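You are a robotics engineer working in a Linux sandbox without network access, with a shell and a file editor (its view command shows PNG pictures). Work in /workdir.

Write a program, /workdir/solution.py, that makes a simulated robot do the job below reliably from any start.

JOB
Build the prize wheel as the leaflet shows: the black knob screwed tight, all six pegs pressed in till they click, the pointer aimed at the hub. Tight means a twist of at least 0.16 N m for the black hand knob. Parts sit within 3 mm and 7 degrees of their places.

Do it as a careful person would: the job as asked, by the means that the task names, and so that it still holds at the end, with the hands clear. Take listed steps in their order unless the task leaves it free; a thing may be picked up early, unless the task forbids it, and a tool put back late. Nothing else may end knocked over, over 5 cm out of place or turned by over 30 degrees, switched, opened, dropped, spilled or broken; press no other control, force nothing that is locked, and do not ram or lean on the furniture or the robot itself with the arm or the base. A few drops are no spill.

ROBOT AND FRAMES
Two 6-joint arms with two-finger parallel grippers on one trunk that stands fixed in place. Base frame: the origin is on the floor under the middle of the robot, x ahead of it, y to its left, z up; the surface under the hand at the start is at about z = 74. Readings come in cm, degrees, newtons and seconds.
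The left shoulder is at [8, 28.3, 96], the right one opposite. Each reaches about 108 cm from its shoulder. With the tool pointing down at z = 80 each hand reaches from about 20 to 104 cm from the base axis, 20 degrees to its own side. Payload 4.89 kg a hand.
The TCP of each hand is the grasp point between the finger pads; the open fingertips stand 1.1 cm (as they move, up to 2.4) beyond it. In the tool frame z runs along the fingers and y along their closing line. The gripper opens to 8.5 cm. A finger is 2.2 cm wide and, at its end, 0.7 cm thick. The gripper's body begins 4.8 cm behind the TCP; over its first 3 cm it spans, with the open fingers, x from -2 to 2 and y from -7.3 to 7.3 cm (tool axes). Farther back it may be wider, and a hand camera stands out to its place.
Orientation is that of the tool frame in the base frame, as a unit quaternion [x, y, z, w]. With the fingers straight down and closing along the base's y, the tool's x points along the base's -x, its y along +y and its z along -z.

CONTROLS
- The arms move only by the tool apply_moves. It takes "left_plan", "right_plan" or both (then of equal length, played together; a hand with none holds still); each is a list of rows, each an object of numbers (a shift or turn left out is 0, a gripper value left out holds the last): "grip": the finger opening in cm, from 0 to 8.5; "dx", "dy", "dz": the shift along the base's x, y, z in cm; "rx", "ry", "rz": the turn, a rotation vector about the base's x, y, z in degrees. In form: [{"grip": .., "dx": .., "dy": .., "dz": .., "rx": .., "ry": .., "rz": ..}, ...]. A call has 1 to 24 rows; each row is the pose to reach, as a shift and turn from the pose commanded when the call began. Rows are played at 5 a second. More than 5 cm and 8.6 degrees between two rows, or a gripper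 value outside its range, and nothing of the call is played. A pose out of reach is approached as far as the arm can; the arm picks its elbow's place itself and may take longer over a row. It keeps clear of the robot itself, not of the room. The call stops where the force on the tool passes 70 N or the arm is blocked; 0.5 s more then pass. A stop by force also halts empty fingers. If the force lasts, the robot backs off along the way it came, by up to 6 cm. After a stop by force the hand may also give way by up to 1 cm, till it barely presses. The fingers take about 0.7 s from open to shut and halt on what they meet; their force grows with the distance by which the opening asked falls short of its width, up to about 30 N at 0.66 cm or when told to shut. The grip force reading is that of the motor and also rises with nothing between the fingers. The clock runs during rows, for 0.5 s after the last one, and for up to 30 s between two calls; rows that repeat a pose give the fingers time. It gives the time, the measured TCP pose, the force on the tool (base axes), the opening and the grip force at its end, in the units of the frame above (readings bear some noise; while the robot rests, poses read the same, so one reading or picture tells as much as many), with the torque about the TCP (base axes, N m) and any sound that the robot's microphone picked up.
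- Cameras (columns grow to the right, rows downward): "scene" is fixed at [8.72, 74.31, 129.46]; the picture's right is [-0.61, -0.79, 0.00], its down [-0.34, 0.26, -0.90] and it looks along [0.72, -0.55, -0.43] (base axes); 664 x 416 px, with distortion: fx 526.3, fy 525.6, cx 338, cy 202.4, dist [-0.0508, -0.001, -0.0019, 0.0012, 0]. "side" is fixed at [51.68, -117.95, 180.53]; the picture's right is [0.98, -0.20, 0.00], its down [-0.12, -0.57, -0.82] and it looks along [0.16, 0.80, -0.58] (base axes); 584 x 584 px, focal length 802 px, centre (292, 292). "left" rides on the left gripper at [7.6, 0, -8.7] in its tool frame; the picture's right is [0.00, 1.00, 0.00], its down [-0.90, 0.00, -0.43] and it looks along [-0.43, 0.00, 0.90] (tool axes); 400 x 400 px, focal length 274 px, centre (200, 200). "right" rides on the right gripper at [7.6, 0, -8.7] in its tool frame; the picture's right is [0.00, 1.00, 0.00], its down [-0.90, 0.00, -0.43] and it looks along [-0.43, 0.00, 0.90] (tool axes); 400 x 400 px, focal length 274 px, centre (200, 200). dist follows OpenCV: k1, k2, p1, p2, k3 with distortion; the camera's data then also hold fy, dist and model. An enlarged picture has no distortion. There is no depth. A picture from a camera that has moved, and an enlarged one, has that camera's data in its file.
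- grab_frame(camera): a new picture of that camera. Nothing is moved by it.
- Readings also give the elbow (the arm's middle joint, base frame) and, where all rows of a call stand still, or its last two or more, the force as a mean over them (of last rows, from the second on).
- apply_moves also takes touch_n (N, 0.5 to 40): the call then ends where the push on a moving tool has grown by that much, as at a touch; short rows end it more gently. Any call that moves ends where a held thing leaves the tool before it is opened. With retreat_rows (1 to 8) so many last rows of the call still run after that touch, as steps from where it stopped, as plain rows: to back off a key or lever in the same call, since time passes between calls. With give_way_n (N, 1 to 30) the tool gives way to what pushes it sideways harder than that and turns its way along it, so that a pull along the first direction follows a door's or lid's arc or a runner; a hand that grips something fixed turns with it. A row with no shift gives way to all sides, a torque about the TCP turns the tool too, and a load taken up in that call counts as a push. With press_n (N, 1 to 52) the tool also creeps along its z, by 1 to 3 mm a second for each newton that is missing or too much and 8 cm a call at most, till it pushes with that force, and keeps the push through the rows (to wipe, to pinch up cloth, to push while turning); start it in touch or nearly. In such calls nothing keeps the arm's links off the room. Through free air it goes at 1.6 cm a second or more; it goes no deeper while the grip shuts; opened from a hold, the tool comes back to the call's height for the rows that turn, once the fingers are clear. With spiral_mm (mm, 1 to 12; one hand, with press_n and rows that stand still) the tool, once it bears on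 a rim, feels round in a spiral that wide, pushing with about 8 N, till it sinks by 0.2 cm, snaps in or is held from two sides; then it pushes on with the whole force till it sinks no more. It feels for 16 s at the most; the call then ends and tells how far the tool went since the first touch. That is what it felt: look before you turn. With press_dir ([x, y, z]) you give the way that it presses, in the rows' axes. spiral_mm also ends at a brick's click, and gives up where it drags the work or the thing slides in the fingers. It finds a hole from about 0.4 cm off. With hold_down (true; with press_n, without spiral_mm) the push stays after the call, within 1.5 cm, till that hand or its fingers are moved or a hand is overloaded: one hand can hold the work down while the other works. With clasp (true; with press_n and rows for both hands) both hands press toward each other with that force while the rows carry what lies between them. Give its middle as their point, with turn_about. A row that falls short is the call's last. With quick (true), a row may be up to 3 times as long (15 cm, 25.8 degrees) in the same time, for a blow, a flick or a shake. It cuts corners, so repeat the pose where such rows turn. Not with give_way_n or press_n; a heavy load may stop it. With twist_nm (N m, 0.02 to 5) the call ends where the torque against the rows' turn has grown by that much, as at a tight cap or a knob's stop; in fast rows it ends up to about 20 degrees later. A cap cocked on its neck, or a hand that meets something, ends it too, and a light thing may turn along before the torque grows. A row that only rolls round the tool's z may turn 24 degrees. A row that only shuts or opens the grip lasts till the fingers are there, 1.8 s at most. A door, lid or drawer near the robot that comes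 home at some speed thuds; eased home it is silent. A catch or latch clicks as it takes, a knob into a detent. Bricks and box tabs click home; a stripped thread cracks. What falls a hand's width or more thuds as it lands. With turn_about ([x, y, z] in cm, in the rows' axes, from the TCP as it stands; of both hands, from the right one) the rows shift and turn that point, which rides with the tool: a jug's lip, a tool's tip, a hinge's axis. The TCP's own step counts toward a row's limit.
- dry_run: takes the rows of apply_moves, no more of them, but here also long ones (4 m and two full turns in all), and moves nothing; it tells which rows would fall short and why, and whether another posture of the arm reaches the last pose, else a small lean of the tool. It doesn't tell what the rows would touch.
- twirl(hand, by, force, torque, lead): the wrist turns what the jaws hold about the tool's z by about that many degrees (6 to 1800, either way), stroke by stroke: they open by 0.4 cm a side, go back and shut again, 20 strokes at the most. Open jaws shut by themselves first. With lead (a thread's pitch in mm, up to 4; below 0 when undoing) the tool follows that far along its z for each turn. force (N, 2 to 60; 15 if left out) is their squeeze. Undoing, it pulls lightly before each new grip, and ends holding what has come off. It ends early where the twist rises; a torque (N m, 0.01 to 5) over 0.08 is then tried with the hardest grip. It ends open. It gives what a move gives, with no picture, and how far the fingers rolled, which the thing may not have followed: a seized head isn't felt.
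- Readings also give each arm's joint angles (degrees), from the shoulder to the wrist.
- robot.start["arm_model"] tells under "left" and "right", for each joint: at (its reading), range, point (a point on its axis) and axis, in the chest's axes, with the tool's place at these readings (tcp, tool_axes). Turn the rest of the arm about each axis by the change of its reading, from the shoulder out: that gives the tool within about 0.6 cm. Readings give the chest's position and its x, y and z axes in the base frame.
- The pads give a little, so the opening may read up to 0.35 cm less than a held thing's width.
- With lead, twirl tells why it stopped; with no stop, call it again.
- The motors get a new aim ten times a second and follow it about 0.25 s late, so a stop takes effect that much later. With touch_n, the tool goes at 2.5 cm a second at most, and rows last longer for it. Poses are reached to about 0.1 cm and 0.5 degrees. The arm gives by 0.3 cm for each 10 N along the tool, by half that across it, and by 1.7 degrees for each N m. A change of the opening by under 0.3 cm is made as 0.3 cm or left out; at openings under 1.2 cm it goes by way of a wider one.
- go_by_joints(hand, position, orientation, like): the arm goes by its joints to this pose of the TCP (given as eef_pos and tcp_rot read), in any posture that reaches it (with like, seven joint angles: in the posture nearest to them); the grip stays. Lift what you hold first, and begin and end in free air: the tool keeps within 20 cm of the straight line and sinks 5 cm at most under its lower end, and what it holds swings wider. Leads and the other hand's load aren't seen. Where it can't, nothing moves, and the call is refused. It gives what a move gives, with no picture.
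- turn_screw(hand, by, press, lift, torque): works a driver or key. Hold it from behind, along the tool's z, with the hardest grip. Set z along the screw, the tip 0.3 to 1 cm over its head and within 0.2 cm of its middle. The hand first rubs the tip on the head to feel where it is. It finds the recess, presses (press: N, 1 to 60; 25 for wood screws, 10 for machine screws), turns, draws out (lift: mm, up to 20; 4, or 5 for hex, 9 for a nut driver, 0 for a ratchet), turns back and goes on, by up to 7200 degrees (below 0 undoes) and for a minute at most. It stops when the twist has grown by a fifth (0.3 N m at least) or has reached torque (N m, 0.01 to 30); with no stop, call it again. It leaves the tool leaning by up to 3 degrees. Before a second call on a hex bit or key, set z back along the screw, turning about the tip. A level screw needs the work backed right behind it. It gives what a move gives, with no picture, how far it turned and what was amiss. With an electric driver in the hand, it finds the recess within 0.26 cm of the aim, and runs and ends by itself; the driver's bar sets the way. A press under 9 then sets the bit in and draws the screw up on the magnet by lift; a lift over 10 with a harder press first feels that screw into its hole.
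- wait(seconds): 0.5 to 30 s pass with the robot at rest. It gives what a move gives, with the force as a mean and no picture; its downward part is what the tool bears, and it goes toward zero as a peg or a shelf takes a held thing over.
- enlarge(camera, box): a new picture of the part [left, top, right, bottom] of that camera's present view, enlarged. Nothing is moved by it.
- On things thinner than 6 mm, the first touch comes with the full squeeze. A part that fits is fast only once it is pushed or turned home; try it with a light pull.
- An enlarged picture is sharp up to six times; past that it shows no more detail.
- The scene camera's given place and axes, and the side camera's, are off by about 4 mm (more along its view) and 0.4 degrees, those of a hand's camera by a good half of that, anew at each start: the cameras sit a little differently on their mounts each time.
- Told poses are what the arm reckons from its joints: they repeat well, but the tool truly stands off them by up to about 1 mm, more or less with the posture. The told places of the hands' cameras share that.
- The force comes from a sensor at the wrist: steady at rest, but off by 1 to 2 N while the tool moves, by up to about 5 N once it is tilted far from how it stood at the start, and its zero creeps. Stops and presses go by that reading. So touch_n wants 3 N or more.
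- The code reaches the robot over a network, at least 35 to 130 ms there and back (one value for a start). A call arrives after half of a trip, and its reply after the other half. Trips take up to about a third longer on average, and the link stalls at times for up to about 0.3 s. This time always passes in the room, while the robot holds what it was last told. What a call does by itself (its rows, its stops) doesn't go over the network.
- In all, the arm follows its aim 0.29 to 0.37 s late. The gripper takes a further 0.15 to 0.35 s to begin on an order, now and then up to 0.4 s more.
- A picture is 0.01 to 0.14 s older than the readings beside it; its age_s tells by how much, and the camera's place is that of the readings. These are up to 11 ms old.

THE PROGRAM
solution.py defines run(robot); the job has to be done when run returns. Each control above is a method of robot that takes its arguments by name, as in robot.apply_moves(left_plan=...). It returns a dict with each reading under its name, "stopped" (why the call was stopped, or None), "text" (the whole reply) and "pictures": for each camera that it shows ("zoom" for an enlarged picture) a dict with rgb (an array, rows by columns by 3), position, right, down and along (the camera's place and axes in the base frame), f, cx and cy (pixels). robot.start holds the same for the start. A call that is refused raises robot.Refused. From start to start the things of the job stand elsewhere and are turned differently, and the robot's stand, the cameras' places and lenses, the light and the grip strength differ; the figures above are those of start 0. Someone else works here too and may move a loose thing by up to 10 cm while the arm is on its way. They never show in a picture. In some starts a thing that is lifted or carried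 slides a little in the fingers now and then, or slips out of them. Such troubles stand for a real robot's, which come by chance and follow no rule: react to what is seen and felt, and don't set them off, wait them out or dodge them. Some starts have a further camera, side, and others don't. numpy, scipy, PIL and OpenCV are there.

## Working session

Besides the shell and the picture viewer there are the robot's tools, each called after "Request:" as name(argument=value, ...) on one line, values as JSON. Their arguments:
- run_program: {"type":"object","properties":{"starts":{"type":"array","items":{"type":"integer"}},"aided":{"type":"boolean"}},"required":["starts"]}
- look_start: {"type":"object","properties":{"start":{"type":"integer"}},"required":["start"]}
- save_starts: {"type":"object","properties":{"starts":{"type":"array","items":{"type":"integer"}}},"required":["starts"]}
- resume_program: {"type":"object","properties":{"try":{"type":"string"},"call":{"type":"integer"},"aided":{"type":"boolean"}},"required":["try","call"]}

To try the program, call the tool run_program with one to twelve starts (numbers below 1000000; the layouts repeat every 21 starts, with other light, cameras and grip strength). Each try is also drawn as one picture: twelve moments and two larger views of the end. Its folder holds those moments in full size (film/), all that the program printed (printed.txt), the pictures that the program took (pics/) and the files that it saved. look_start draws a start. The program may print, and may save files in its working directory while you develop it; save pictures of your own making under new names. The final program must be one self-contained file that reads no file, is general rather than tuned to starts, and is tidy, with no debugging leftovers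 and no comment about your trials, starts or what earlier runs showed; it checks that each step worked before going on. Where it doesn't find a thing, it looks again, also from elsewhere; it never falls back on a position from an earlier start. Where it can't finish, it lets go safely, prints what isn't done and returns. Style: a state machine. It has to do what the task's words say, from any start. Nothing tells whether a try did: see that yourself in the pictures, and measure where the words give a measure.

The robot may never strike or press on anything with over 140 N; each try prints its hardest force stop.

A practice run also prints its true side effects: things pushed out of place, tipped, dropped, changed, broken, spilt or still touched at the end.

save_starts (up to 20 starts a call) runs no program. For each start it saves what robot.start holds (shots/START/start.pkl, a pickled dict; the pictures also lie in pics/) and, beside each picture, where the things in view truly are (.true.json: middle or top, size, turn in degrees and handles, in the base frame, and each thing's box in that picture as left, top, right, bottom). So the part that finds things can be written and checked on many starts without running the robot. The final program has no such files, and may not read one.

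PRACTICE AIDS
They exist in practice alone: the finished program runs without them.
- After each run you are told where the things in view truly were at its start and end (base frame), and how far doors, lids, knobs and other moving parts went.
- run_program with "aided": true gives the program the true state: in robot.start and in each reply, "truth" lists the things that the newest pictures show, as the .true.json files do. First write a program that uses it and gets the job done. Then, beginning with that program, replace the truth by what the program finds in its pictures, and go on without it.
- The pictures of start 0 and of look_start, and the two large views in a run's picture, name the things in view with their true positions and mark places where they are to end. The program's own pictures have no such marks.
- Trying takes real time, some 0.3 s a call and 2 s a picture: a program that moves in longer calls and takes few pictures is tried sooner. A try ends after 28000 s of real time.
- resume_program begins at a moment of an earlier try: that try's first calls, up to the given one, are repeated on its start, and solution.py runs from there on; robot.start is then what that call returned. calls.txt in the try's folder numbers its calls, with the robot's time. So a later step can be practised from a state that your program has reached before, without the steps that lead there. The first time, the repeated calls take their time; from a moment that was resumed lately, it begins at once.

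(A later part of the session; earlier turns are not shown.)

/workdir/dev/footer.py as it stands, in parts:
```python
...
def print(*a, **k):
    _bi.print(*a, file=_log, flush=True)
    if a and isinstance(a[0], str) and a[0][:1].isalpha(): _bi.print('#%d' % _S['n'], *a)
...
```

View /workdir/dev/a.png

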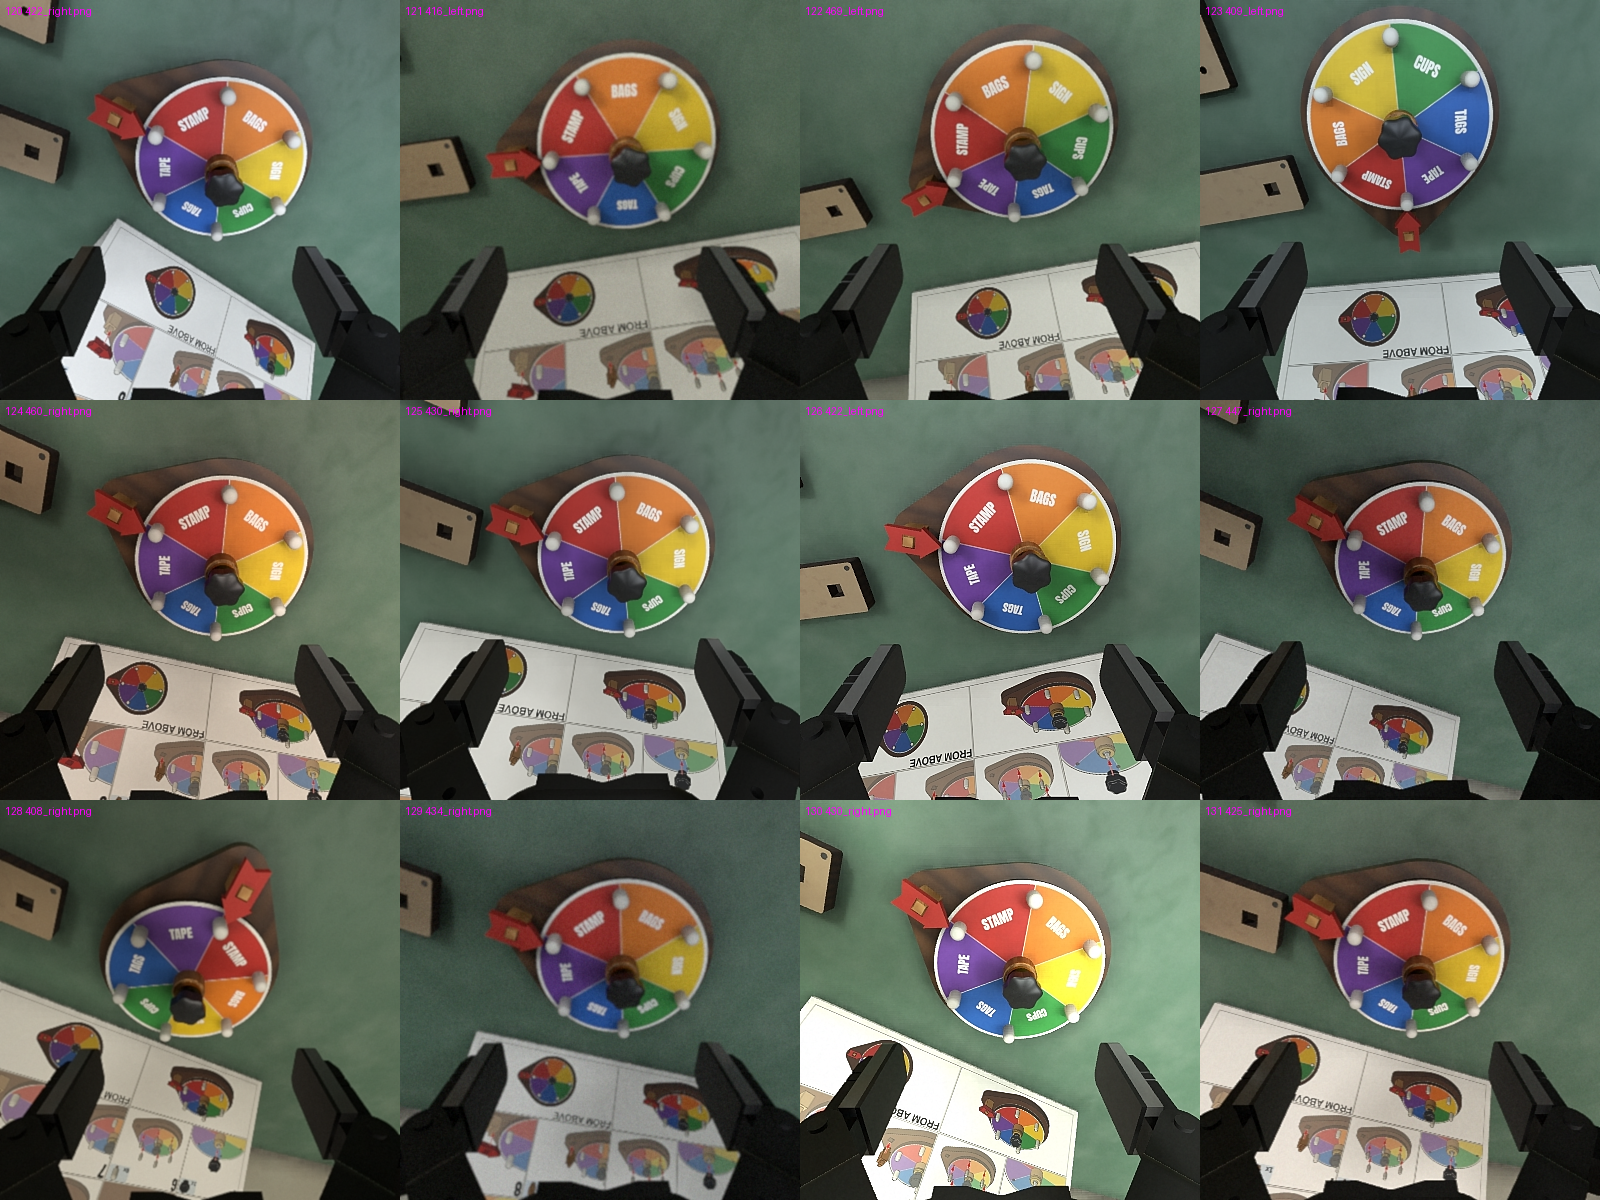

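Request:
run_program(starts=[132,133,134,135,136,137,138,139,140])

```text
start 132: the program ran to its end; ended at 911 s after 419 calls; force stops 0; side effects: none; picture: runs/049_start132/film.png
truly, at the start (base frame, cm): walnut wheel base middle [80.9, 7.5, 77.6], turned -70.0 degrees; white bearing disc middle [63.1, 7.8, 74.4], turned -5.0 degrees; rainbow wheel middle [75.9, 35.2, 75.4], turned -99.0 degrees; thick brass washer middle [83.7, -26.6, 76.3], turned 88.0 degrees; square pointer post middle [83.5, -16.3, 77.3], turned -90.0 degrees; red pointer middle [83.1, -21.5, 76.6], turned 0.0 degrees; white wheel peg middle [66.2, -18.4, 76.2], turned -90.0 degrees; white wheel peg middle [70.8, -18.4, 76.2], turned -90.0 degrees; white wheel peg middle [66.2, -23.0, 76.2], turned -90.0 degrees; white wheel peg middle [70.8, -23.0, 76.2], turned -90.0 degrees; white wheel peg middle [66.2, -27.6, 76.2], turned -90.0 degrees; white wheel peg middle [70.8, -27.6, 76.2], turned -90.0 degrees; black hand knob middle [64.6, -11.5, 75.3], turned 131.0 degrees
truly, at the end (base frame, cm): walnut wheel base middle [80.2, 7.4, 77.6], turned -90.0 degrees; white bearing disc middle [80.3, 9.3, 76.4], turned -19.0 degrees; rainbow wheel middle [80.3, 9.3, 78.2], turned -88.0 degrees; thick brass washer middle [80.3, 9.3, 79.8], turned 165.0 degrees; square pointer post middle [80.2, -1.9, 77.2], turned 1.0 degrees; red pointer middle [80.2, -1.5, 79.1], turned -89.0 degrees; white wheel peg middle [86.8, 5.9, 78.5], turned -73.0 degrees; white wheel peg middle [80.0, 16.7, 78.4], turned -84.0 degrees; white wheel peg middle [86.5, 13.3, 78.4], turned -58.0 degrees; white wheel peg middle [80.6, 1.9, 78.4], turned -73.0 degrees; white wheel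 peg middle [74.0, 5.4, 78.4], turned -58.0 degrees; white wheel peg middle [73.7, 12.7, 78.4], turned -88.0 degrees; black hand knob middle [80.2, 9.3, 81.5], turned 98.0 degrees; gold ball finial middle [63.5, 52.0, 75.1], turned -90.0 degrees; gold ball finial middle [63.5, 57.5, 75.1], turned -90.0 degrees; candy chalkboard middle [63.5, 66.3, 78.4], turned -90.0 degrees
pick: the knob is not where it was
aim: the peg slipped out of the fingers
the prize wheel is built: the knob bore 0.29 N m, 6 pegs were heard to click

start 133: the program ran to its end; ended at 786 s after 371 calls; force stops 0; side effects: none; picture: runs/049_start133/film.png
truly, at the start (base frame, cm): walnut wheel base middle [80.5, -1.0, 77.6], turned -96.0 degrees; white bearing disc middle [74.6, 37.6, 74.4], turned -179.0 degrees; rainbow wheel middle [91.2, 30.7, 75.4], turned -140.0 degrees; thick brass washer middle [88.5, -26.5, 76.3], turned -90.0 degrees; square pointer post middle [88.5, -16.3, 77.3], turned -90.0 degrees; red pointer middle [88.1, -21.5, 76.6], turned 0.0 degrees; white wheel peg middle [71.2, -18.4, 76.2], turned -90.0 degrees; white wheel peg middle [75.8, -18.4, 76.2], turned -90.0 degrees; white wheel peg middle [71.2, -23.0, 76.2], turned -90.0 degrees; white wheel peg middle [75.8, -23.0, 76.2], turned -90.0 degrees; white wheel peg middle [71.2, -27.6, 76.2], turned -90.0 degrees; white wheel peg middle [75.8, -27.6, 76.2], turned -90.0 degrees; black hand knob middle [65.0, -5.4, 75.3], turned -46.0 degrees
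truly, at the end (base frame, cm): walnut wheel base middle [80.4, -1.0, 77.6], turned -97.0 degrees; white bearing disc middle [80.7, 0.8, 76.4], turned 146.0 degrees; rainbow wheel middle [80.7, 0.8, 78.2], turned -98.0 degrees; thick brass washer middle [80.7, 0.8, 79.8], turned -128.0 degrees; square pointer post middle [79.4, -10.3, 77.2], turned -7.0 degrees; red pointer middle [79.4, -9.9, 79.1], turned -97.0 degrees; white wheel peg middle [87.5, 3.6, 78.4], turned -106.0 degrees; white wheel peg middle [86.5, -3.7, 78.4], turned -100.0 degrees; white wheel peg middle [74.9, 5.4, 78.4], turned -84.0 degrees; white wheel peg middle [73.8, -2.0, 78.4], turned -70.0 degrees; white wheel peg middle [79.7, -6.5, 78.4], turned -70.0 degrees; white wheel peg middle [81.7, 8.2, 78.4], turned -56.0 degrees; black hand knob middle [80.7, 0.8, 81.5], turned -29.0 degrees; gold ball finial middle [68.5, 52.0, 75.1], turned -90.0 degrees; gold ball finial middle [68.5, 57.5, 75.1], turned -90.0 degrees; candy chalkboard middle [68.5, 66.3, 78.4], turned -90.0 degrees
the prize wheel is built: the knob bore 0.27 N m, 6 pegs were heard to click

start 134: the program ran to its end; ended at 852 s after 409 calls; force stops 0; side effects: none; picture: runs/049_start134/film.png
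truly, at the start (base frame, cm): walnut wheel base middle [89.5, 21.3, 77.6], turned -80.0 degrees; white bearing disc middle [71.4, 18.0, 74.4], turned 125.0 degrees; rainbow wheel middle [84.5, 49.1, 75.4], turned 56.0 degrees; thick brass washer middle [93.1, -14.3, 76.3], turned 127.0 degrees; square pointer post middle [93.5, -1.3, 77.3], turned -90.0 degrees; red pointer middle [93.5, -5.6, 76.6], turned -3.0 degrees; white wheel peg middle [76.2, -3.4, 76.2], turned -90.0 degrees; white wheel peg middle [80.8, -3.4, 76.2], turned -90.0 degrees; white wheel peg middle [76.2, -8.0, 76.2], turned -90.0 degrees; white wheel peg middle [80.8, -8.0, 76.2], turned -90.0 degrees; white wheel peg middle [76.2, -12.6, 76.2], turned -90.0 degrees; white wheel peg middle [80.8, -12.6, 76.2], turned -90.0 degrees; black hand knob middle [84.2, 2.4, 75.3], turned 13.0 degrees
truly, at the end (base frame, cm): walnut wheel base middle [89.5, 21.2, 77.6], turned -81.0 degrees; white bearing disc middle [89.2, 23.1, 76.4], turned 134.0 degrees; rainbow wheel middle [89.2, 23.1, 78.2], turned -81.0 degrees; thick brass washer middle [89.2, 23.1, 79.8], turned 155.0 degrees; square pointer post middle [91.0, 12.1, 77.2], turned -171.0 degrees; red pointer middle [91.0, 12.5, 79.1], turned -81.0 degrees; white wheel peg middle [96.1, 20.5, 78.4], turned -68.0 degrees; white wheel peg middle [95.0, 27.8, 78.4], turned -81.0 degrees; white wheel peg middle [88.1, 30.4, 78.4], turned -50.0 degrees; white wheel peg middle [83.5, 18.5, 78.4], turned -68.0 degrees; white wheel peg middle [90.4, 15.8, 78.4], turned -81.0 degrees; white wheel peg middle [82.3, 25.8, 78.4], turned -65.0 degrees; black hand knob middle [89.2, 23.1, 81.5], turned -7.0 degrees; gold ball finial middle [73.5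, 67.0, 75.1], turned -90.0 degrees
aim: the washer slipped out of the fingers
the prize wheel is built: the knob bore 0.26 N m, 6 pegs were heard to click

start 135: the program ran to its end; ended at 823 s after 374 calls; force stops 0; side effects: none; picture: runs/049_start135/film.png
truly, at the start (base frame, cm): walnut wheel base middle [88.2, 5.8, 77.6], turned -95.0 degrees; white bearing disc middle [70.6, 33.2, 74.4], turned 50.0 degrees; rainbow wheel middle [88.8, 34.8, 75.4], turned -151.0 degrees; thick brass washer middle [88.5, -21.5, 76.3], turned -90.0 degrees; square pointer post middle [88.5, -11.3, 77.3], turned -90.0 degrees; red pointer middle [88.1, -16.5, 76.6], turned 0.0 degrees; white wheel peg middle [71.2, -13.4, 76.2], turned -90.0 degrees; white wheel peg middle [75.8, -13.4, 76.2], turned -90.0 degrees; white wheel peg middle [71.2, -18.0, 76.2], turned -90.0 degrees; white wheel peg middle [75.8, -18.0, 76.2], turned -90.0 degrees; white wheel peg middle [71.2, -22.6, 76.2], turned -90.0 degrees; white wheel peg middle [75.8, -22.6, 76.2], turned -90.0 degrees; black hand knob middle [68.6, 1.2, 75.3], turned 158.0 degrees; gold ball finial middle [68.5, 57.0, 75.1], turned -90.0 degrees
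truly, at the end (base frame, cm): walnut wheel base middle [88.2, 5.9, 77.6], turned -97.0 degrees; white bearing disc middle [88.4, 7.7, 76.4], turned 44.0 degrees; rainbow wheel middle [88.4, 7.7, 78.2], turned -99.0 degrees; thick brass washer middle [88.4, 7.7, 79.8], turned -144.0 degrees; square pointer post middle [87.1, -3.4, 77.2], turned -7.0 degrees; red pointer middle [87.2, -3.1, 79.1], turned -96.0 degrees; white wheel peg middle [94.1, 3.0, 78.4], turned -87.0 degrees; white wheel peg middle [95.3, 10.3, 78.4], turned -86.0 degrees; white wheel peg middle [87.2, 0.4, 78.4], turned -71.0 degrees; white wheel peg middle [82.7, 12.4, 78.4], turned -54.0 degrees; white wheel peg middle [89.6, 15.0, 78.4], turned -53.0 degrees; white wheel peg middle [81.5, 5.1, 78.4], turned -70.0 degrees; black hand knob middle [88.4, 7.7, 81.5], turned 152.0 degrees; gold ball finial middle [68.5, 57.0, 75.1], turned -90.0 degrees; gold ball finial middle [68.5, 62.5, 75.1], turned -90.0 degrees; candy chalkboard middle [68.5, 71.3, 78.4], turned -90.0 degrees
the prize wheel is built: the knob bore 0.26 N m, 6 pegs were heard to click

start 136: the program ran to its end; ended at 781 s after 372 calls; force stops 0; side effects: none; picture: runs/049_start136/film.png
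truly, at the start (base frame, cm): walnut wheel base middle [83.4, 14.1, 77.6], turned 14.0 degrees; white bearing disc middle [68.9, 42.3, 74.4], turned -13.0 degrees; rainbow wheel middle [84.0, 38.9, 75.4], turned 81.0 degrees; thick brass washer middle [88.5, -11.5, 76.3], turned -90.0 degrees; square pointer post middle [88.5, -1.3, 77.3], turned -90.0 degrees; red pointer middle [88.2, -6.2, 76.6], turned -2.0 degrees; white wheel peg middle [71.2, -3.4, 76.2], turned -90.0 degrees; white wheel peg middle [75.8, -3.4, 76.2], turned -90.0 degrees; white wheel peg middle [71.2, -8.0, 76.2], turned -90.0 degrees; white wheel peg middle [75.8, -8.0, 76.2], turned -90.0 degrees; white wheel peg middle [71.2, -12.6, 76.2], turned -90.0 degrees; white wheel peg middle [75.8, -12.6, 76.2], turned -90.0 degrees; black hand knob middle [63.7, 5.8, 75.3], turned -144.0 degrees; gold ball finial middle [68.5, 67.0, 75.1], turned -90.0 degrees
truly, at the end (base frame, cm): walnut wheel base middle [83.4, 14.0, 77.6], turned 9.0 degrees; white bearing disc middle [81.5, 13.7, 76.4], turned -49.0 degrees; rainbow wheel middle [81.5, 13.7, 78.2], turned 8.0 degrees; thick brass washer middle [81.5, 13.7, 79.8], turned -97.0 degrees; square pointer post middle [92.5, 15.5, 77.2], turned -80.0 degrees; red pointer middle [92.2, 15.5, 79.1], turned 10.0 degrees; white wheel peg middle [86.1, 7.9, 78.4], turned -82.0 degrees; white wheel peg middle [88.8, 14.7, 78.4], turned -67.0 degrees; white wheel peg middle [74.2, 12.6, 78.4], turned -80.0 degrees; white wheel peg middle [78.8, 6.8, 78.4], turned -83.0 degrees; white wheel peg middle [77.0, 19.5, 78.4], turned -66.0 degrees; white wheel peg middle [84.3, 20.5, 78.4], turned -52.0 degrees; black hand knob middle [81.5, 13.7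, 81.5], turned -103.0 degrees; gold ball finial middle [68.5, 67.0, 75.1], turned -90.0 degrees; gold ball finial middle [68.5, 72.5, 75.1], turned -90.0 degrees
the prize wheel is built: the knob bore 0.25 N m, 6 pegs were heard to click

start 137: the program ran to its end; ended at 774 s after 362 calls; force stops 0; side effects: none; picture: runs/049_start137/film.png
truly, at the start (base frame, cm): walnut wheel base middle [90.3, 20.7, 77.6], turned -95.0 degrees; white bearing disc middle [71.7, 25.0, 74.4], turned -13.0 degrees; rainbow wheel middle [91.0, 51.9, 75.4], turned -28.0 degrees; thick brass washer middle [93.5, -11.5, 76.3], turned -90.0 degrees; square pointer post middle [93.5, -1.3, 77.3], turned -90.0 degrees; red pointer middle [93.1, -6.9, 76.6], turned 4.0 degrees; white wheel peg middle [76.2, -3.4, 76.2], turned -90.0 degrees; white wheel peg middle [80.8, -3.4, 76.2], turned -90.0 degrees; white wheel peg middle [76.2, -8.0, 76.2], turned -90.0 degrees; white wheel peg middle [80.8, -8.0, 76.2], turned -90.0 degrees; white wheel peg middle [76.2, -12.6, 76.2], turned -90.0 degrees; white wheel peg middle [80.8, -12.6, 76.2], turned -90.0 degrees; black hand knob middle [69.0, 4.4, 75.3], turned -15.0 degrees
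truly, at the end (base frame, cm): walnut wheel base middle [90.3, 20.7, 77.6], turned -96.0 degrees; white bearing disc middle [90.5, 22.6, 76.4], turned -19.0 degrees; rainbow wheel middle [90.5, 22.6, 78.2], turned -97.0 degrees; thick brass washer middle [90.5, 22.6, 79.8], turned -53.0 degrees; square pointer post middle [89.3, 11.4, 77.2], turned 175.0 degrees; red pointer middle [89.3, 11.8, 79.1], turned -96.0 degrees; white wheel peg middle [97.4, 25.4, 78.4], turned -68.0 degrees; white wheel peg middle [89.6, 15.2, 78.4], turned -53.0 degrees; white wheel peg middle [83.7, 19.7, 78.4], turned -68.0 degrees; white wheel peg middle [91.5, 29.9, 78.4], turned -67.0 degrees; white wheel peg middle [84.7, 27.1, 78.4], turned -67.0 degrees; white wheel peg middle [96.4, 18.1, 78.4], turned -69.0 degrees; black hand knob middle [90.5, 22.6, 81.5], turned 32.0 degrees; gold ball finial middle [73.5, 67.0, 75.1], turned -90.0 degrees
the prize wheel is built: the knob bore 0.26 N m, 6 pegs were heard to click

start 138: the program ran to its end; ended at 754 s after 360 calls; force stops 0; side effects: none; picture: runs/049_start138/film.png
truly, at the start (base frame, cm): walnut wheel base middle [86.3, 19.0, 77.6], turned -83.0 degrees; white bearing disc middle [69.2, 18.9, 74.4], turned -126.0 degrees; rainbow wheel middle [85.6, 51.1, 75.4], turned -43.0 degrees; thick brass washer middle [88.5, -11.5, 76.3], turned -90.0 degrees; square pointer post middle [88.5, -1.3, 77.3], turned -90.0 degrees; red pointer middle [88.0, -6.9, 76.6], turned 1.0 degrees; white wheel peg middle [71.2, -3.4, 76.2], turned -90.0 degrees; white wheel peg middle [75.8, -3.4, 76.2], turned -90.0 degrees; white wheel peg middle [71.2, -8.0, 76.2], turned -90.0 degrees; white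 wheel peg middle [75.8, -8.0, 76.2], turned -90.0 degrees; white wheel peg middle [71.2, -12.6, 76.2], turned -90.0 degrees; white wheel peg middle [75.8, -12.6, 76.2], turned -90.0 degrees; black hand knob middle [70.9, 10.3, 75.3], turned -14.0 degrees
truly, at the end (base frame, cm): walnut wheel base middle [86.2, 18.8, 77.6], turned -86.0 degrees; white bearing disc middle [86.1, 20.6, 76.4], turned -122.0 degrees; rainbow wheel middle [86.1, 20.7, 78.2], turned -87.0 degrees; thick brass washer middle [86.1, 20.7, 79.8], turned -42.0 degrees; square pointer post middle [86.9, 9.5, 77.2], turned -176.0 degrees; red pointer middle [86.8, 9.8, 79.1], turned -86.0 degrees; white wheel peg middle [86.6, 13.3, 78.4], turned -72.0 degrees; white wheel peg middle [85.7, 28.0, 78.4], turned -56.0 degrees; white wheel peg middle [79.9, 16.6, 78.4], turned -72.0 degrees; white wheel peg middle [79.5, 24.0, 78.4], turned -71.0 degrees; white wheel peg middle [92.3, 24.7, 78.4], turned -57.0 degrees; white wheel peg middle [92.7, 17.4, 78.4], turned -72.0 degrees; black hand knob middle [86.1, 20.7, 81.5], turned -20.0 degrees; gold ball finial middle [68.5, 67.0, 75.1], turned -90.0 degrees; gold ball finial middle [68.5, 72.5, 75.1], turned -90.0 degrees
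the prize wheel is built: the knob bore 0.27 N m, 6 pegs were heard to click

start 139: the program ran to its end; ended at 890 s after 409 calls; force stops 0; side effects: none; picture: runs/049_start139/film.png
truly, at the start (base frame, cm): walnut wheel base middle [87.5, 19.0, 77.6], turned -93.0 degrees; white bearing disc middle [69.1, 22.5, 74.4], turned -53.0 degrees; rainbow wheel middle [87.8, 47.2, 75.4], turned -100.0 degrees; thick brass washer middle [93.5, -16.5, 76.3], turned -90.0 degrees; square pointer post middle [93.5, -6.3, 77.3], turned -90.0 degrees; red pointer middle [93.5, -11.7, 76.6], turned -2.0 degrees; white wheel peg middle [76.2, -8.4, 76.2], turned -90.0 degrees; white wheel peg middle [80.8, -8.4, 76.2], turned -90.0 degrees; white wheel peg middle [76.2, -13.0, 76.2], turned -90.0 degrees; white wheel peg middle [80.8, -13.0, 76.2], turned -90.0 degrees; white wheel peg middle [76.2, -17.6, 76.2], turned -90.0 degrees; white wheel peg middle [80.8, -17.6, 76.2], turned -90.0 degrees; black hand knob middle [79.8, -1.2, 75.3], turned 136.0 degrees; gold ball finial middle [73.5, 62.0, 75.1], turned -90.0 degrees
truly, at the end (base frame, cm): walnut wheel base middle [87.4, 19.0, 77.6], turned -97.0 degrees; white bearing disc middle [87.7, 20.8, 76.4], turned -63.0 degrees; rainbow wheel middle [87.7, 20.8, 78.2], turned -99.0 degrees; thick brass washer middle [87.7, 20.8, 79.8], turned -99.0 degrees; square pointer post middle [86.2, 9.7, 77.2], turned -7.0 degrees; red pointer middle [86.3, 10.0, 79.1], turned -97.0 degrees; white wheel peg middle [94.6, 23.5, 78.4], turned -38.0 degrees; white wheel peg middle [93.4, 16.2, 78.4], turned -69.0 degrees; white wheel peg middle [86.5, 13.5, 78.4], turned -71.0 degrees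; white wheel peg middle [88.8, 28.1, 78.4], turned -69.0 degrees; white wheel peg middle [80.8, 18.2, 78.4], turned -71.0 degrees; white wheel peg middle [81.9, 25.5, 78.4], turned -68.0 degrees; black hand knob middle [87.6, 20.8, 81.5], turned 149.0 degrees; gold ball finial middle [73.5, 62.0, 75.1], turned -90.0 degrees; gold ball finial middle [73.5, 67.5, 75.1], turned -90.0 degrees
pick: the wheel is not where it was
the prize wheel is built: the knob bore 0.30 N m, 6 pegs were heard to click

start 140: the program ran to its end; ended at 1050 s after 479 calls; force stops 0; side effects: none; picture: runs/049_start140/film.png
truly, at the start (base frame, cm): walnut wheel base middle [85.9, 5.5, 77.6], turned 6.0 degrees; white bearing disc middle [84.3, 22.5, 74.4], turned -14.0 degrees; rainbow wheel middle [87.4, 40.6, 75.4], turned 83.0 degrees; thick brass washer middle [89.1, -22.6, 76.3], turned -36.0 degrees; square pointer post middle [88.5, -11.3, 77.3], turned -90.0 degrees; red pointer middle [88.8, -16.8, 76.6], turned 5.0 degrees; white wheel peg middle [71.2, -13.4, 76.2], turned -90.0 degrees; white wheel peg middle [75.8, -13.4, 76.2], turned -90.0 degrees; white wheel peg middle [71.2, -18.0, 76.2], turned -90.0 degrees; white wheel peg middle [75.8, -18.0, 76.2], turned -90.0 degrees; white wheel peg middle [71.2, -22.6, 76.2], turned -90.0 degrees; white wheel peg middle [75.8, -22.6, 76.2], turned -90.0 degrees; black hand knob middle [65.1, 11.1, 75.3], turned 40.0 degrees
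truly, at the end (base frame, cm): walnut wheel base middle [85.9, 5.4, 77.6], turned 4.0 degrees; white bearing disc middle [84.0, 5.3, 76.4], turned -22.0 degrees; rainbow wheel middle [84.0, 5.3, 78.2], turned 3.0 degrees; thick brass washer middle [84.0, 5.3, 79.8], turned -20.0 degrees; square pointer post middle [95.1, 6.2, 77.2], turned -86.0 degrees; red pointer middle [94.7, 6.2, 79.1], turned 4.0 degrees; white wheel peg middle [88.0, -1.0, 78.4], turned -88.0 degrees; white wheel peg middle [91.4, 5.6, 78.4], turned -75.0 degrees; white wheel peg middle [87.4, 11.8, 78.4], turned -68.0 degrees; white wheel peg middle [76.6, 4.9, 78.4], turned 150.0 degrees; white wheel peg middle [80.0, 11.5, 78.4], turned -58.0 degrees; white wheel peg middle [80.6, -1.3, 78.4], turned -74.0 degrees; black hand knob middle [84.0, 5.3, 81.5], turned 74.0 degrees; gold ball finial middle [68.5, 57.0, 75.1], turned -90.0 degrees; gold ball finial middle [68.5, 62.5, 75.1], turned -90.0 degrees; candy chalkboard middle [68.5, 71.3, 78.4], turned -90.0 degrees
press: the peg has fallen out of its hole
press: the peg has fallen out of its hole
the prize wheel is built: the knob bore 0.25 N m, 6 pegs were heard to click
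```

```bash
cd /workdir; cat > /tmp/m2.py <<'E'
import glob,os,sys,json
from PIL import Image, ImageDraw
run=sys.argv[1]; lo=int(sys.argv[2]); hi=int(sys.argv[3]); pat=sys.argv[4] if len(sys.argv)>4 else 'hand'
fs=sorted(glob.glob(f'runs/{run}/pics/*.png'),key=lambda p:int(os.path.basename(p).split('_')[0]))
fs=[f for f in fs if lo<=int(os.path.basename(f).split('_')[0])<=hi and (pat=='all' or f.endswith(('left.png','right.png')))]
W=266; C=6
im=Image.new('RGB',(W*C,W*((len(fs)+C-1)//C)))
for i,f in enumerate(fs):
    p=Image.open(f).convert('RGB').resize((W,W))
    ImageDraw.Draw(p).text((5,5),os.path.basename(f),fill=(255,0,255))
    im.paste(p,((i%C)*W,(i//C)*W))
im.save(sys.argv[5] if len(sys.argv)>5 else 'dev/a.png'); print(len(fs))
E
python /tmp/m2.py 049_start132 1 999 hand dev/a.png; python /tmp/m2.py 049_start140 1 999 hand dev/b.png
```

```text
34
39
```

View /workdir/dev/a.png

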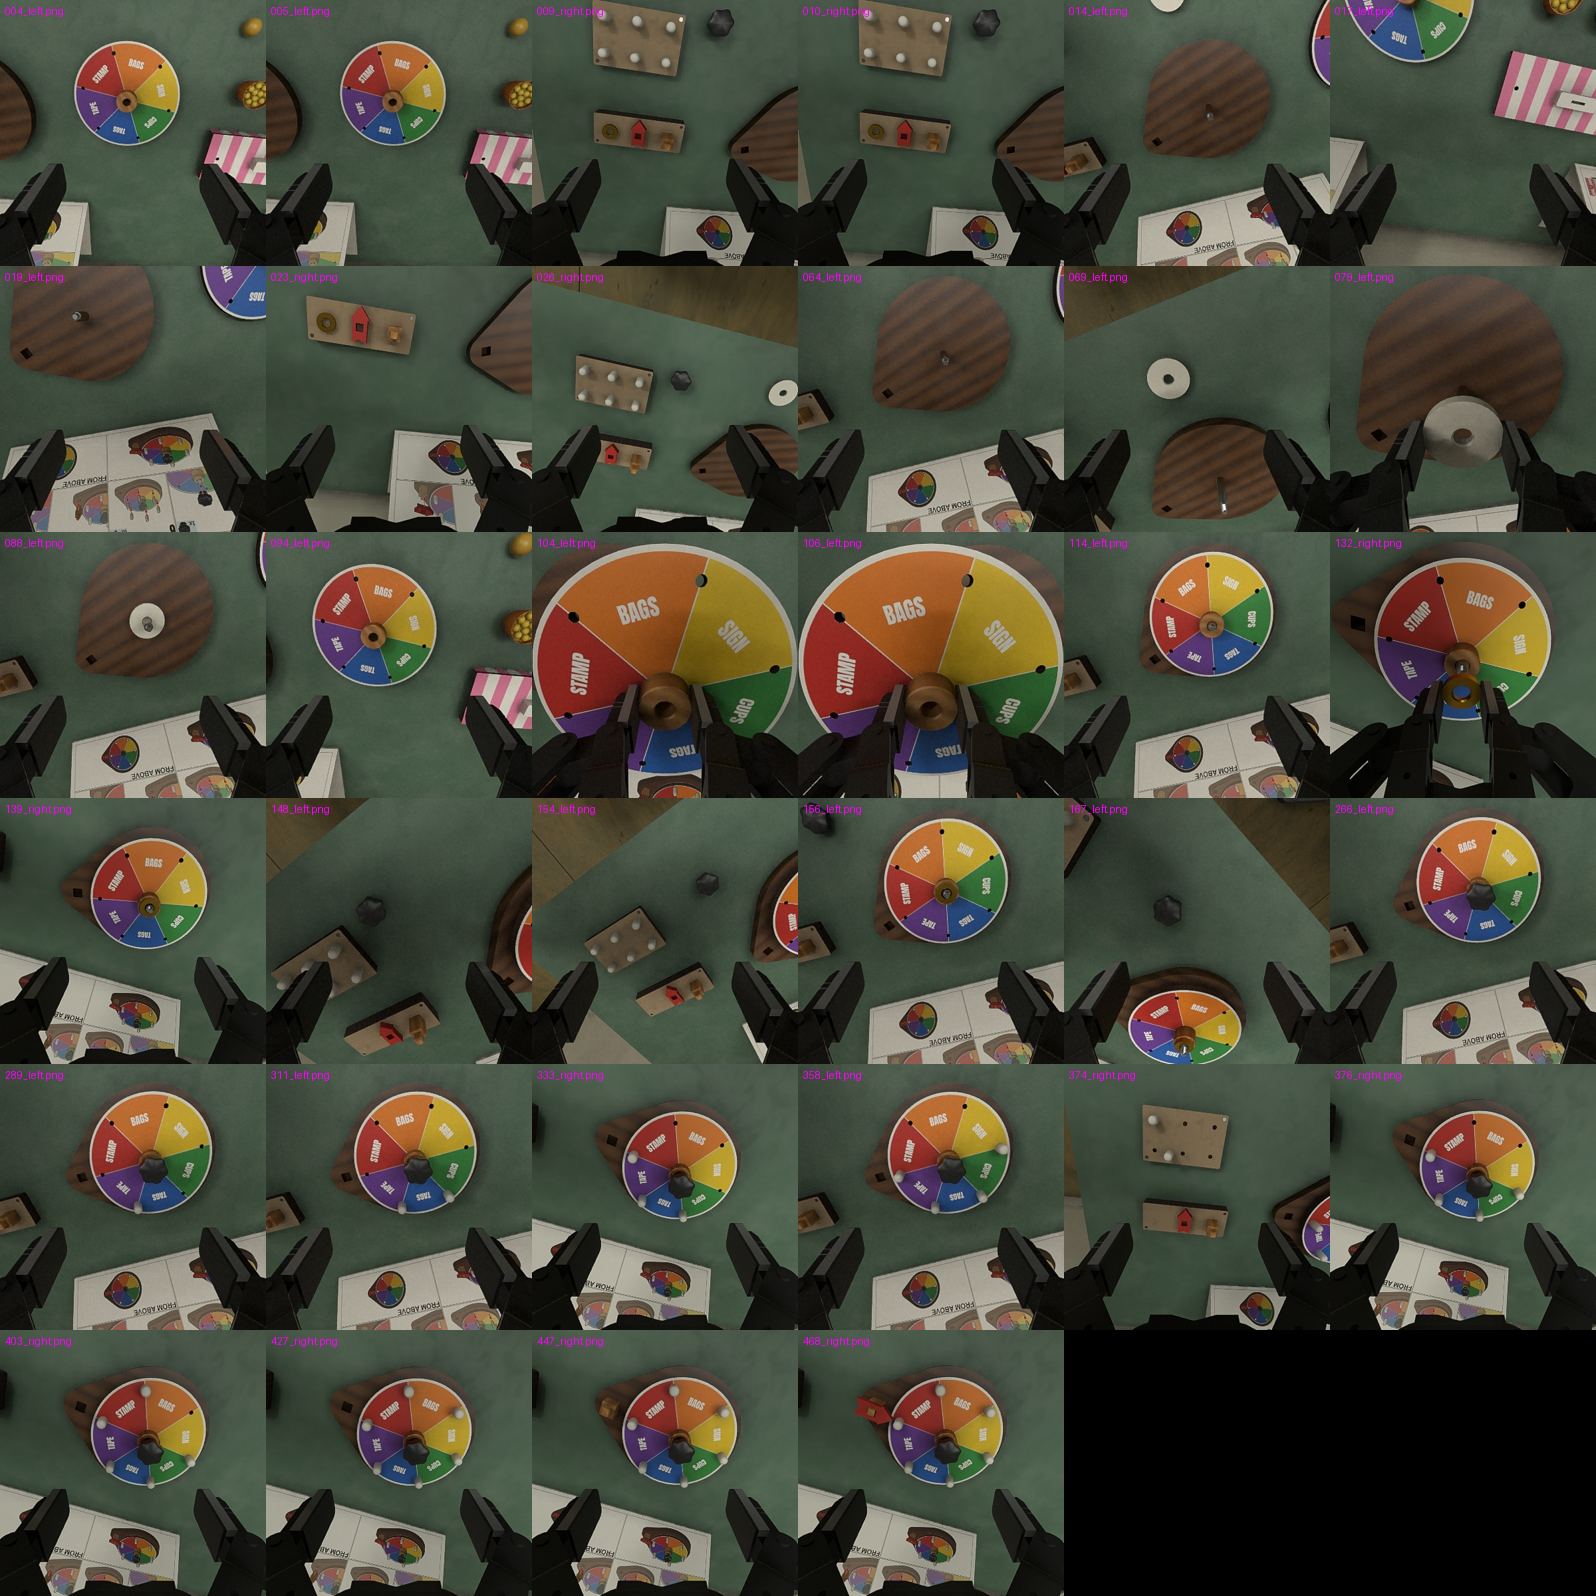

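View /workdir/dev/b.png

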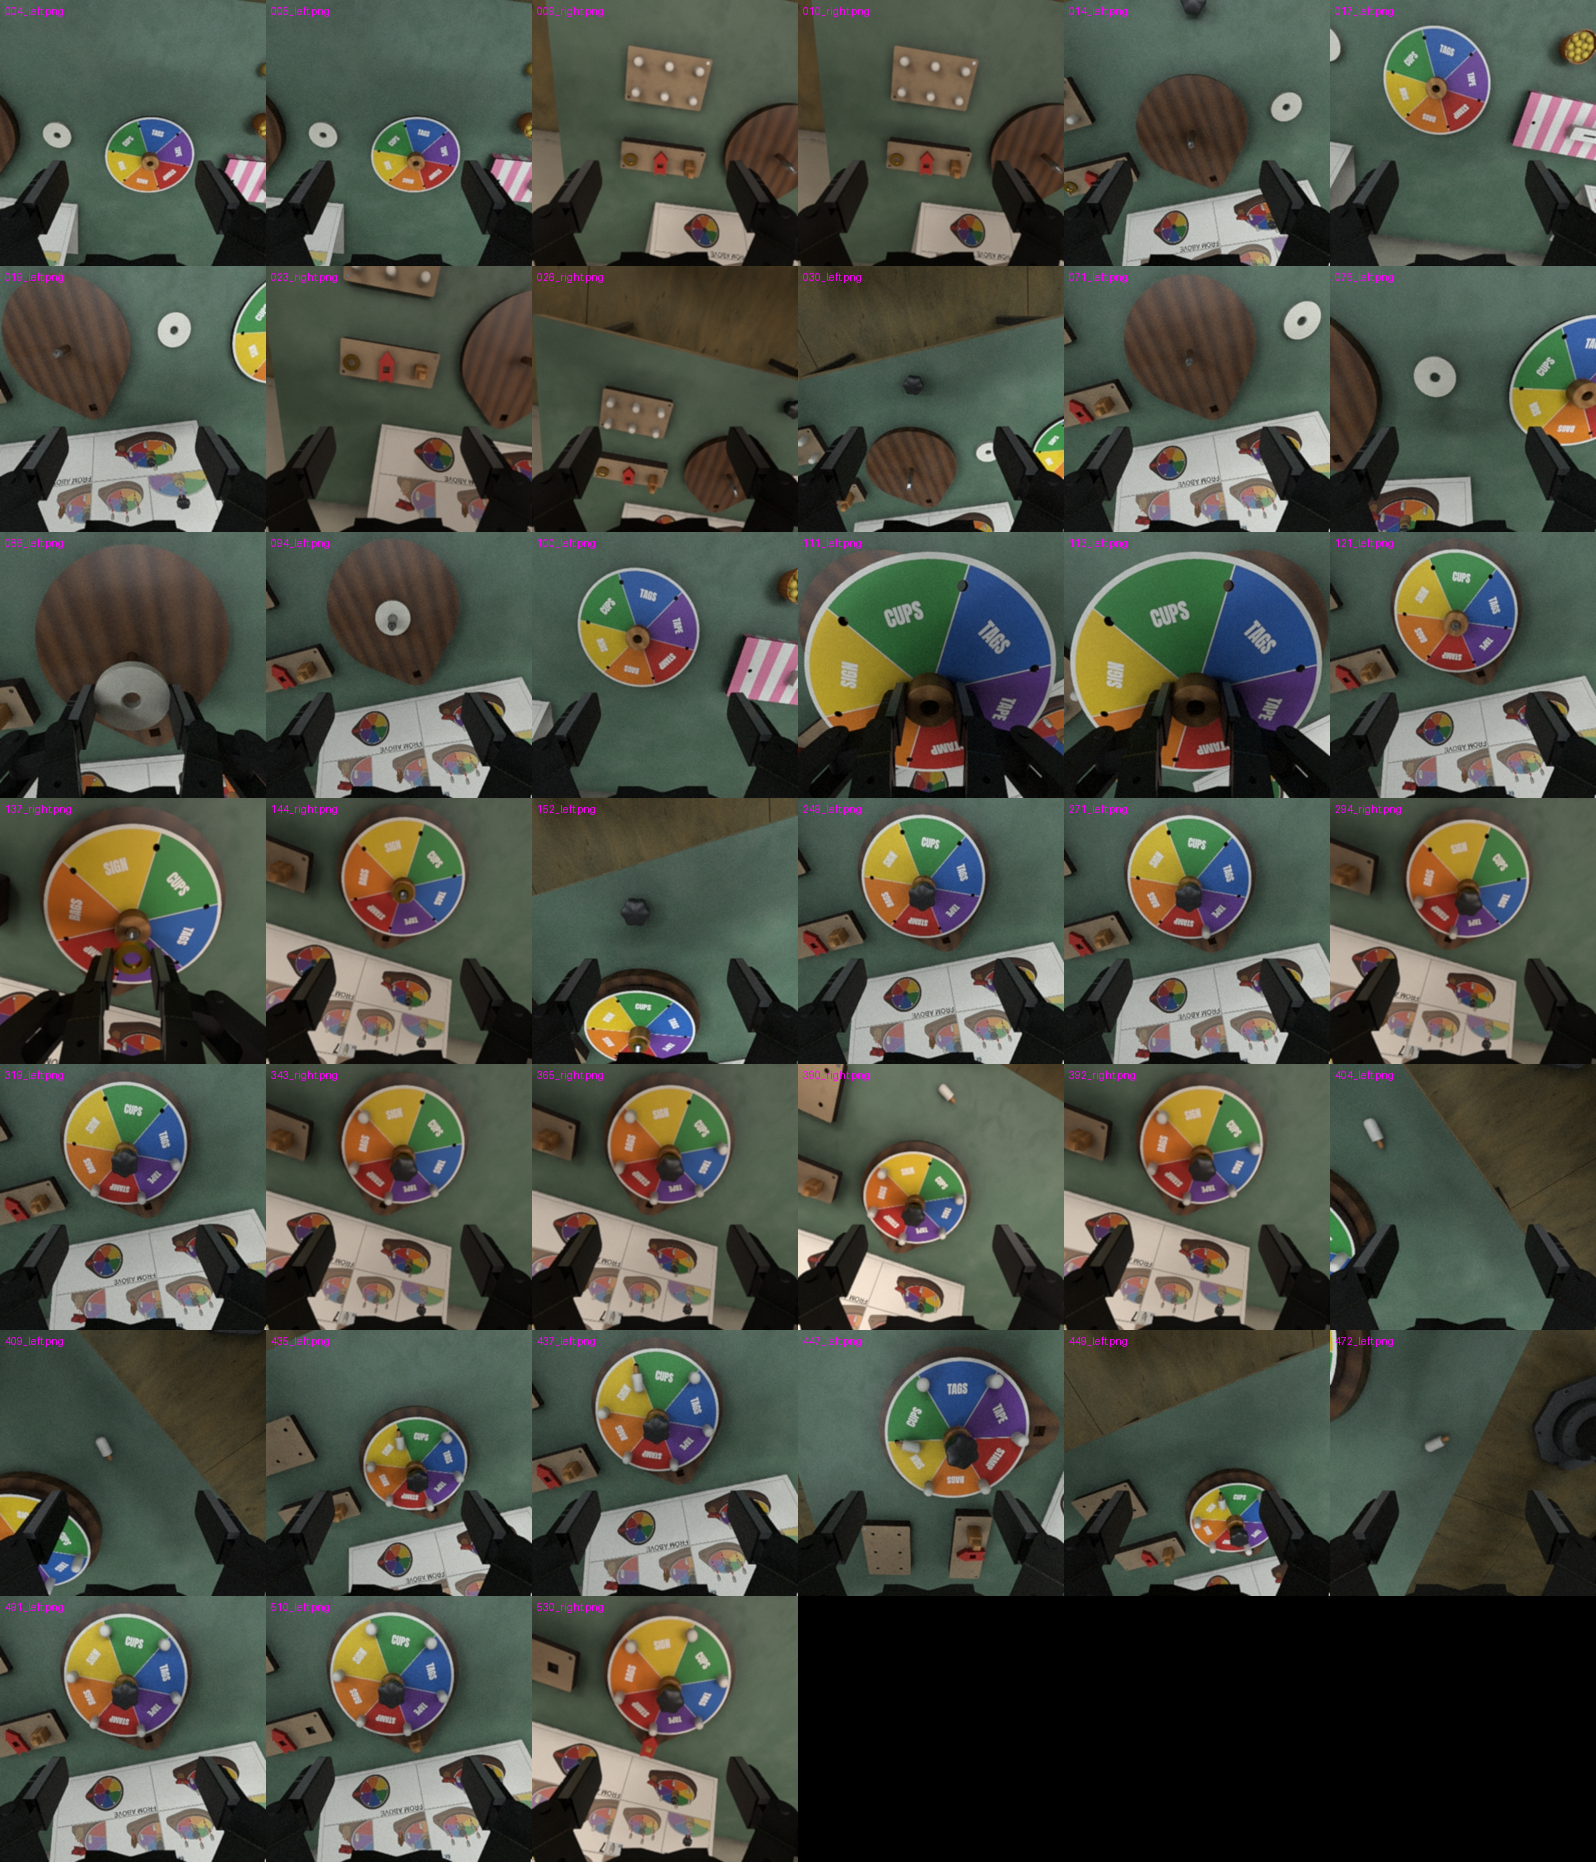

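```bash
cd /workdir; python /tmp/m2.py 049_start140 365 491 all dev/b.png; awk '{d=$2-p; p=$2; printf "%s:%s/%.1f%s\n",$1,$2,d,substr($4,1,1)}' runs/049_start140/calls.txt | sed -n 318,445p | paste - - - - - - - -; echo; awk '{d=$2-p; p=$2; printf "%s:%s/%.1f%s\n",$1,$2,d,substr($4,1,1)}' runs/049_start132/calls.txt | sed -n 125,245p | paste - - - - - - - -
```

```text
36
318:723.3/0.1g	319:726.9/3.6a	320:727.0/0.1e	321:728.5/1.5a	322:728.8/0.3e	323:731.9/3.1a	324:732.0/0.1e	325:733.4/1.4a
326:735.3/1.9a	327:736.6/1.3a	328:738.6/2.0a	329:742.8/4.2a	330:742.9/0.1e	331:744.3/1.4a	332:746.8/2.5a	333:750.2/3.4a
334:753.5/3.3a	335:756.9/3.4a	336:759.0/2.1a	337:760.6/1.6a	338:762.3/1.7a	339:765.1/2.8a	340:768.0/2.9a	341:769.6/1.6a
342:769.7/0.1g	343:771.3/1.6a	344:771.4/0.1g	345:774.7/3.3a	346:774.8/0.1e	347:774.9/0.1e	348:775.1/0.2e	349:775.2/0.1e
350:783.0/7.8a	351:786.3/3.3a	352:790.5/4.2a	353:790.6/0.1e	354:792.0/1.4a	355:792.1/0.1e	356:792.6/0.5g	357:794.7/2.1a
358:794.8/0.1e	359:796.2/1.4a	360:796.3/0.1e	361:797.6/1.3g	362:801.0/3.4a	363:801.1/0.1e	364:805.5/4.4a	365:806.9/1.4a
366:808.6/1.7a	367:809.9/1.3a	368:811.9/2.0a	369:816.6/4.7a	370:818.8/2.2a	371:818.9/0.1e	372:820.9/2.0a	373:823.0/2.1a
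374:825.4/2.4a	375:842.5/17.1a	376:845.9/3.4a	377:849.2/3.3a	378:852.6/3.4a	379:855.2/2.6a	380:856.8/1.6a	381:859.3/2.5a
382:862.1/2.8a	383:865.0/2.9a	384:866.6/1.6a	385:866.7/0.1g	386:868.3/1.6a	387:868.4/0.1g	388:871.8/3.4a	389:871.9/0.1e
390:872.0/0.1e	391:872.2/0.2e	392:872.3/0.1e	393:878.9/6.6a	394:879.0/0.1e	395:880.4/1.4a	396:880.5/0.1e	397:882.3/1.8g
398:887.6/5.3a	399:887.7/0.1g	400:896.5/8.8a	401:901.5/5.0a	402:903.0/1.5a	403:903.1/0.1e	404:905.4/2.3a	405:906.7/1.3a
406:908.4/1.7a	407:909.8/1.4a	408:911.7/1.9a	409:916.5/4.8a	410:917.4/0.9a	411:919.8/2.4a	412:921.1/1.3a	413:922.7/1.6a
414:928.1/5.4a	415:930.6/2.5a	416:935.4/4.8a	417:936.9/1.5a	418:937.0/0.1e	419:938.4/1.4a	420:938.5/0.1e	421:939.3/0.8g
422:944.4/5.1a	423:944.5/0.1e	424:948.5/4.0a	425:949.9/1.4a	426:951.6/1.7a	427:953.2/1.6a	428:955.1/1.9a	429:959.9/4.8a
430:961.6/1.7a	431:961.8/0.2e	432:963.5/1.7a	433:965.8/2.3a	434:969.2/3.4a	435:970.9/1.7a	436:972.7/1.8a	437:974.3/1.6a
438:977.0/2.7a	439:977.1/0.1g	440:979.8/2.7a	441:979.9/0.1e	442:981.3/1.4a	443:981.4/0.1e	444:984.3/2.9a	445:984.4/0.1e

125:227.4/3.4a	126:229.4/2.0a	127:229.5/0.1g	128:232.3/2.8a	129:232.4/0.1g	130:235.7/3.3a	131:235.8/0.1e	132:235.9/0.1e
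133:236.0/0.1e	134:236.1/0.1e	135:245.1/9.0a	136:245.2/0.1e	137:246.6/1.4a	138:246.6/0.0e	139:248.8/2.2g	140:252.3/3.5a
141:252.4/0.1e	142:253.8/1.4a	143:255.8/2.0a	144:257.9/2.1a	145:259.2/1.3a	146:263.2/4.0a	147:263.3/0.1e	148:264.9/1.6a
149:267.3/2.4a	150:269.1/1.8a	151:274.2/5.1a	152:276.4/2.2a	153:277.4/1.0a	154:278.8/1.4a	155:279.8/1.0a	156:281.3/1.5a
157:286.1/4.8a	158:290.9/4.8a	159:293.3/2.4a	160:298.9/5.6a	161:303.7/4.8a	162:308.4/4.7a	163:315.2/6.8a	164:317.6/2.4a
165:319.4/1.8a	166:324.1/4.7a	167:328.9/4.8a	168:331.0/2.1a	169:338.9/7.9a	170:344.1/5.2a	171:348.9/4.8a	172:353.7/4.8a
173:356.0/2.3a	174:358.3/2.3a	175:363.1/4.8a	176:367.8/4.7a	177:369.4/1.6a	178:374.2/4.8a	179:379.0/4.8a	180:383.7/4.7a
181:388.5/4.8a	182:390.9/2.4a	183:392.6/1.7a	184:397.4/4.8a	185:402.2/4.8a	186:404.4/2.2a	187:411.2/6.8a	188:416.0/4.8a
189:420.7/4.7a	190:425.5/4.8a	191:427.9/2.4a	192:430.5/2.6a	193:435.3/4.8a	194:440.1/4.8a	195:442.3/2.2a	196:447.1/4.8a
197:452.2/5.1a	198:456.9/4.7a	199:461.8/4.9a	200:464.2/2.4a	201:466.4/2.2a	202:471.2/4.8a	203:476.0/4.8a	204:478.2/2.2a
205:485.0/6.8a	206:489.8/4.8a	207:494.5/4.7a	208:499.3/4.8a	209:501.7/2.4a	210:503.9/2.2a	211:508.7/4.8a	212:513.4/4.7a
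213:515.0/1.6a	214:523.0/8.0a	215:527.8/4.8a	216:532.5/4.7a	217:533.9/1.4a	218:535.7/1.8a	219:537.5/1.8a	220:539.2/1.7a
221:541.0/1.8a	222:542.4/1.4a	223:543.9/1.5a	224:547.5/3.6a	225:547.6/0.1g	226:552.2/4.6a	227:552.3/0.1e	228:553.7/1.4a
229:553.8/0.1e	230:557.2/3.4a	231:557.2/0.0e	232:558.6/1.4a	233:560.6/2.0a	234:562.0/1.4a	235:564.0/2.0a	236:568.7/4.7a
237:569.9/1.2a	238:570.0/0.1e	239:571.4/1.4a	240:573.9/2.5a	241:577.2/3.3a	242:579.0/1.8a	243:581.9/2.9a	244:583.5/1.6a
245:585.4/1.9a							
```

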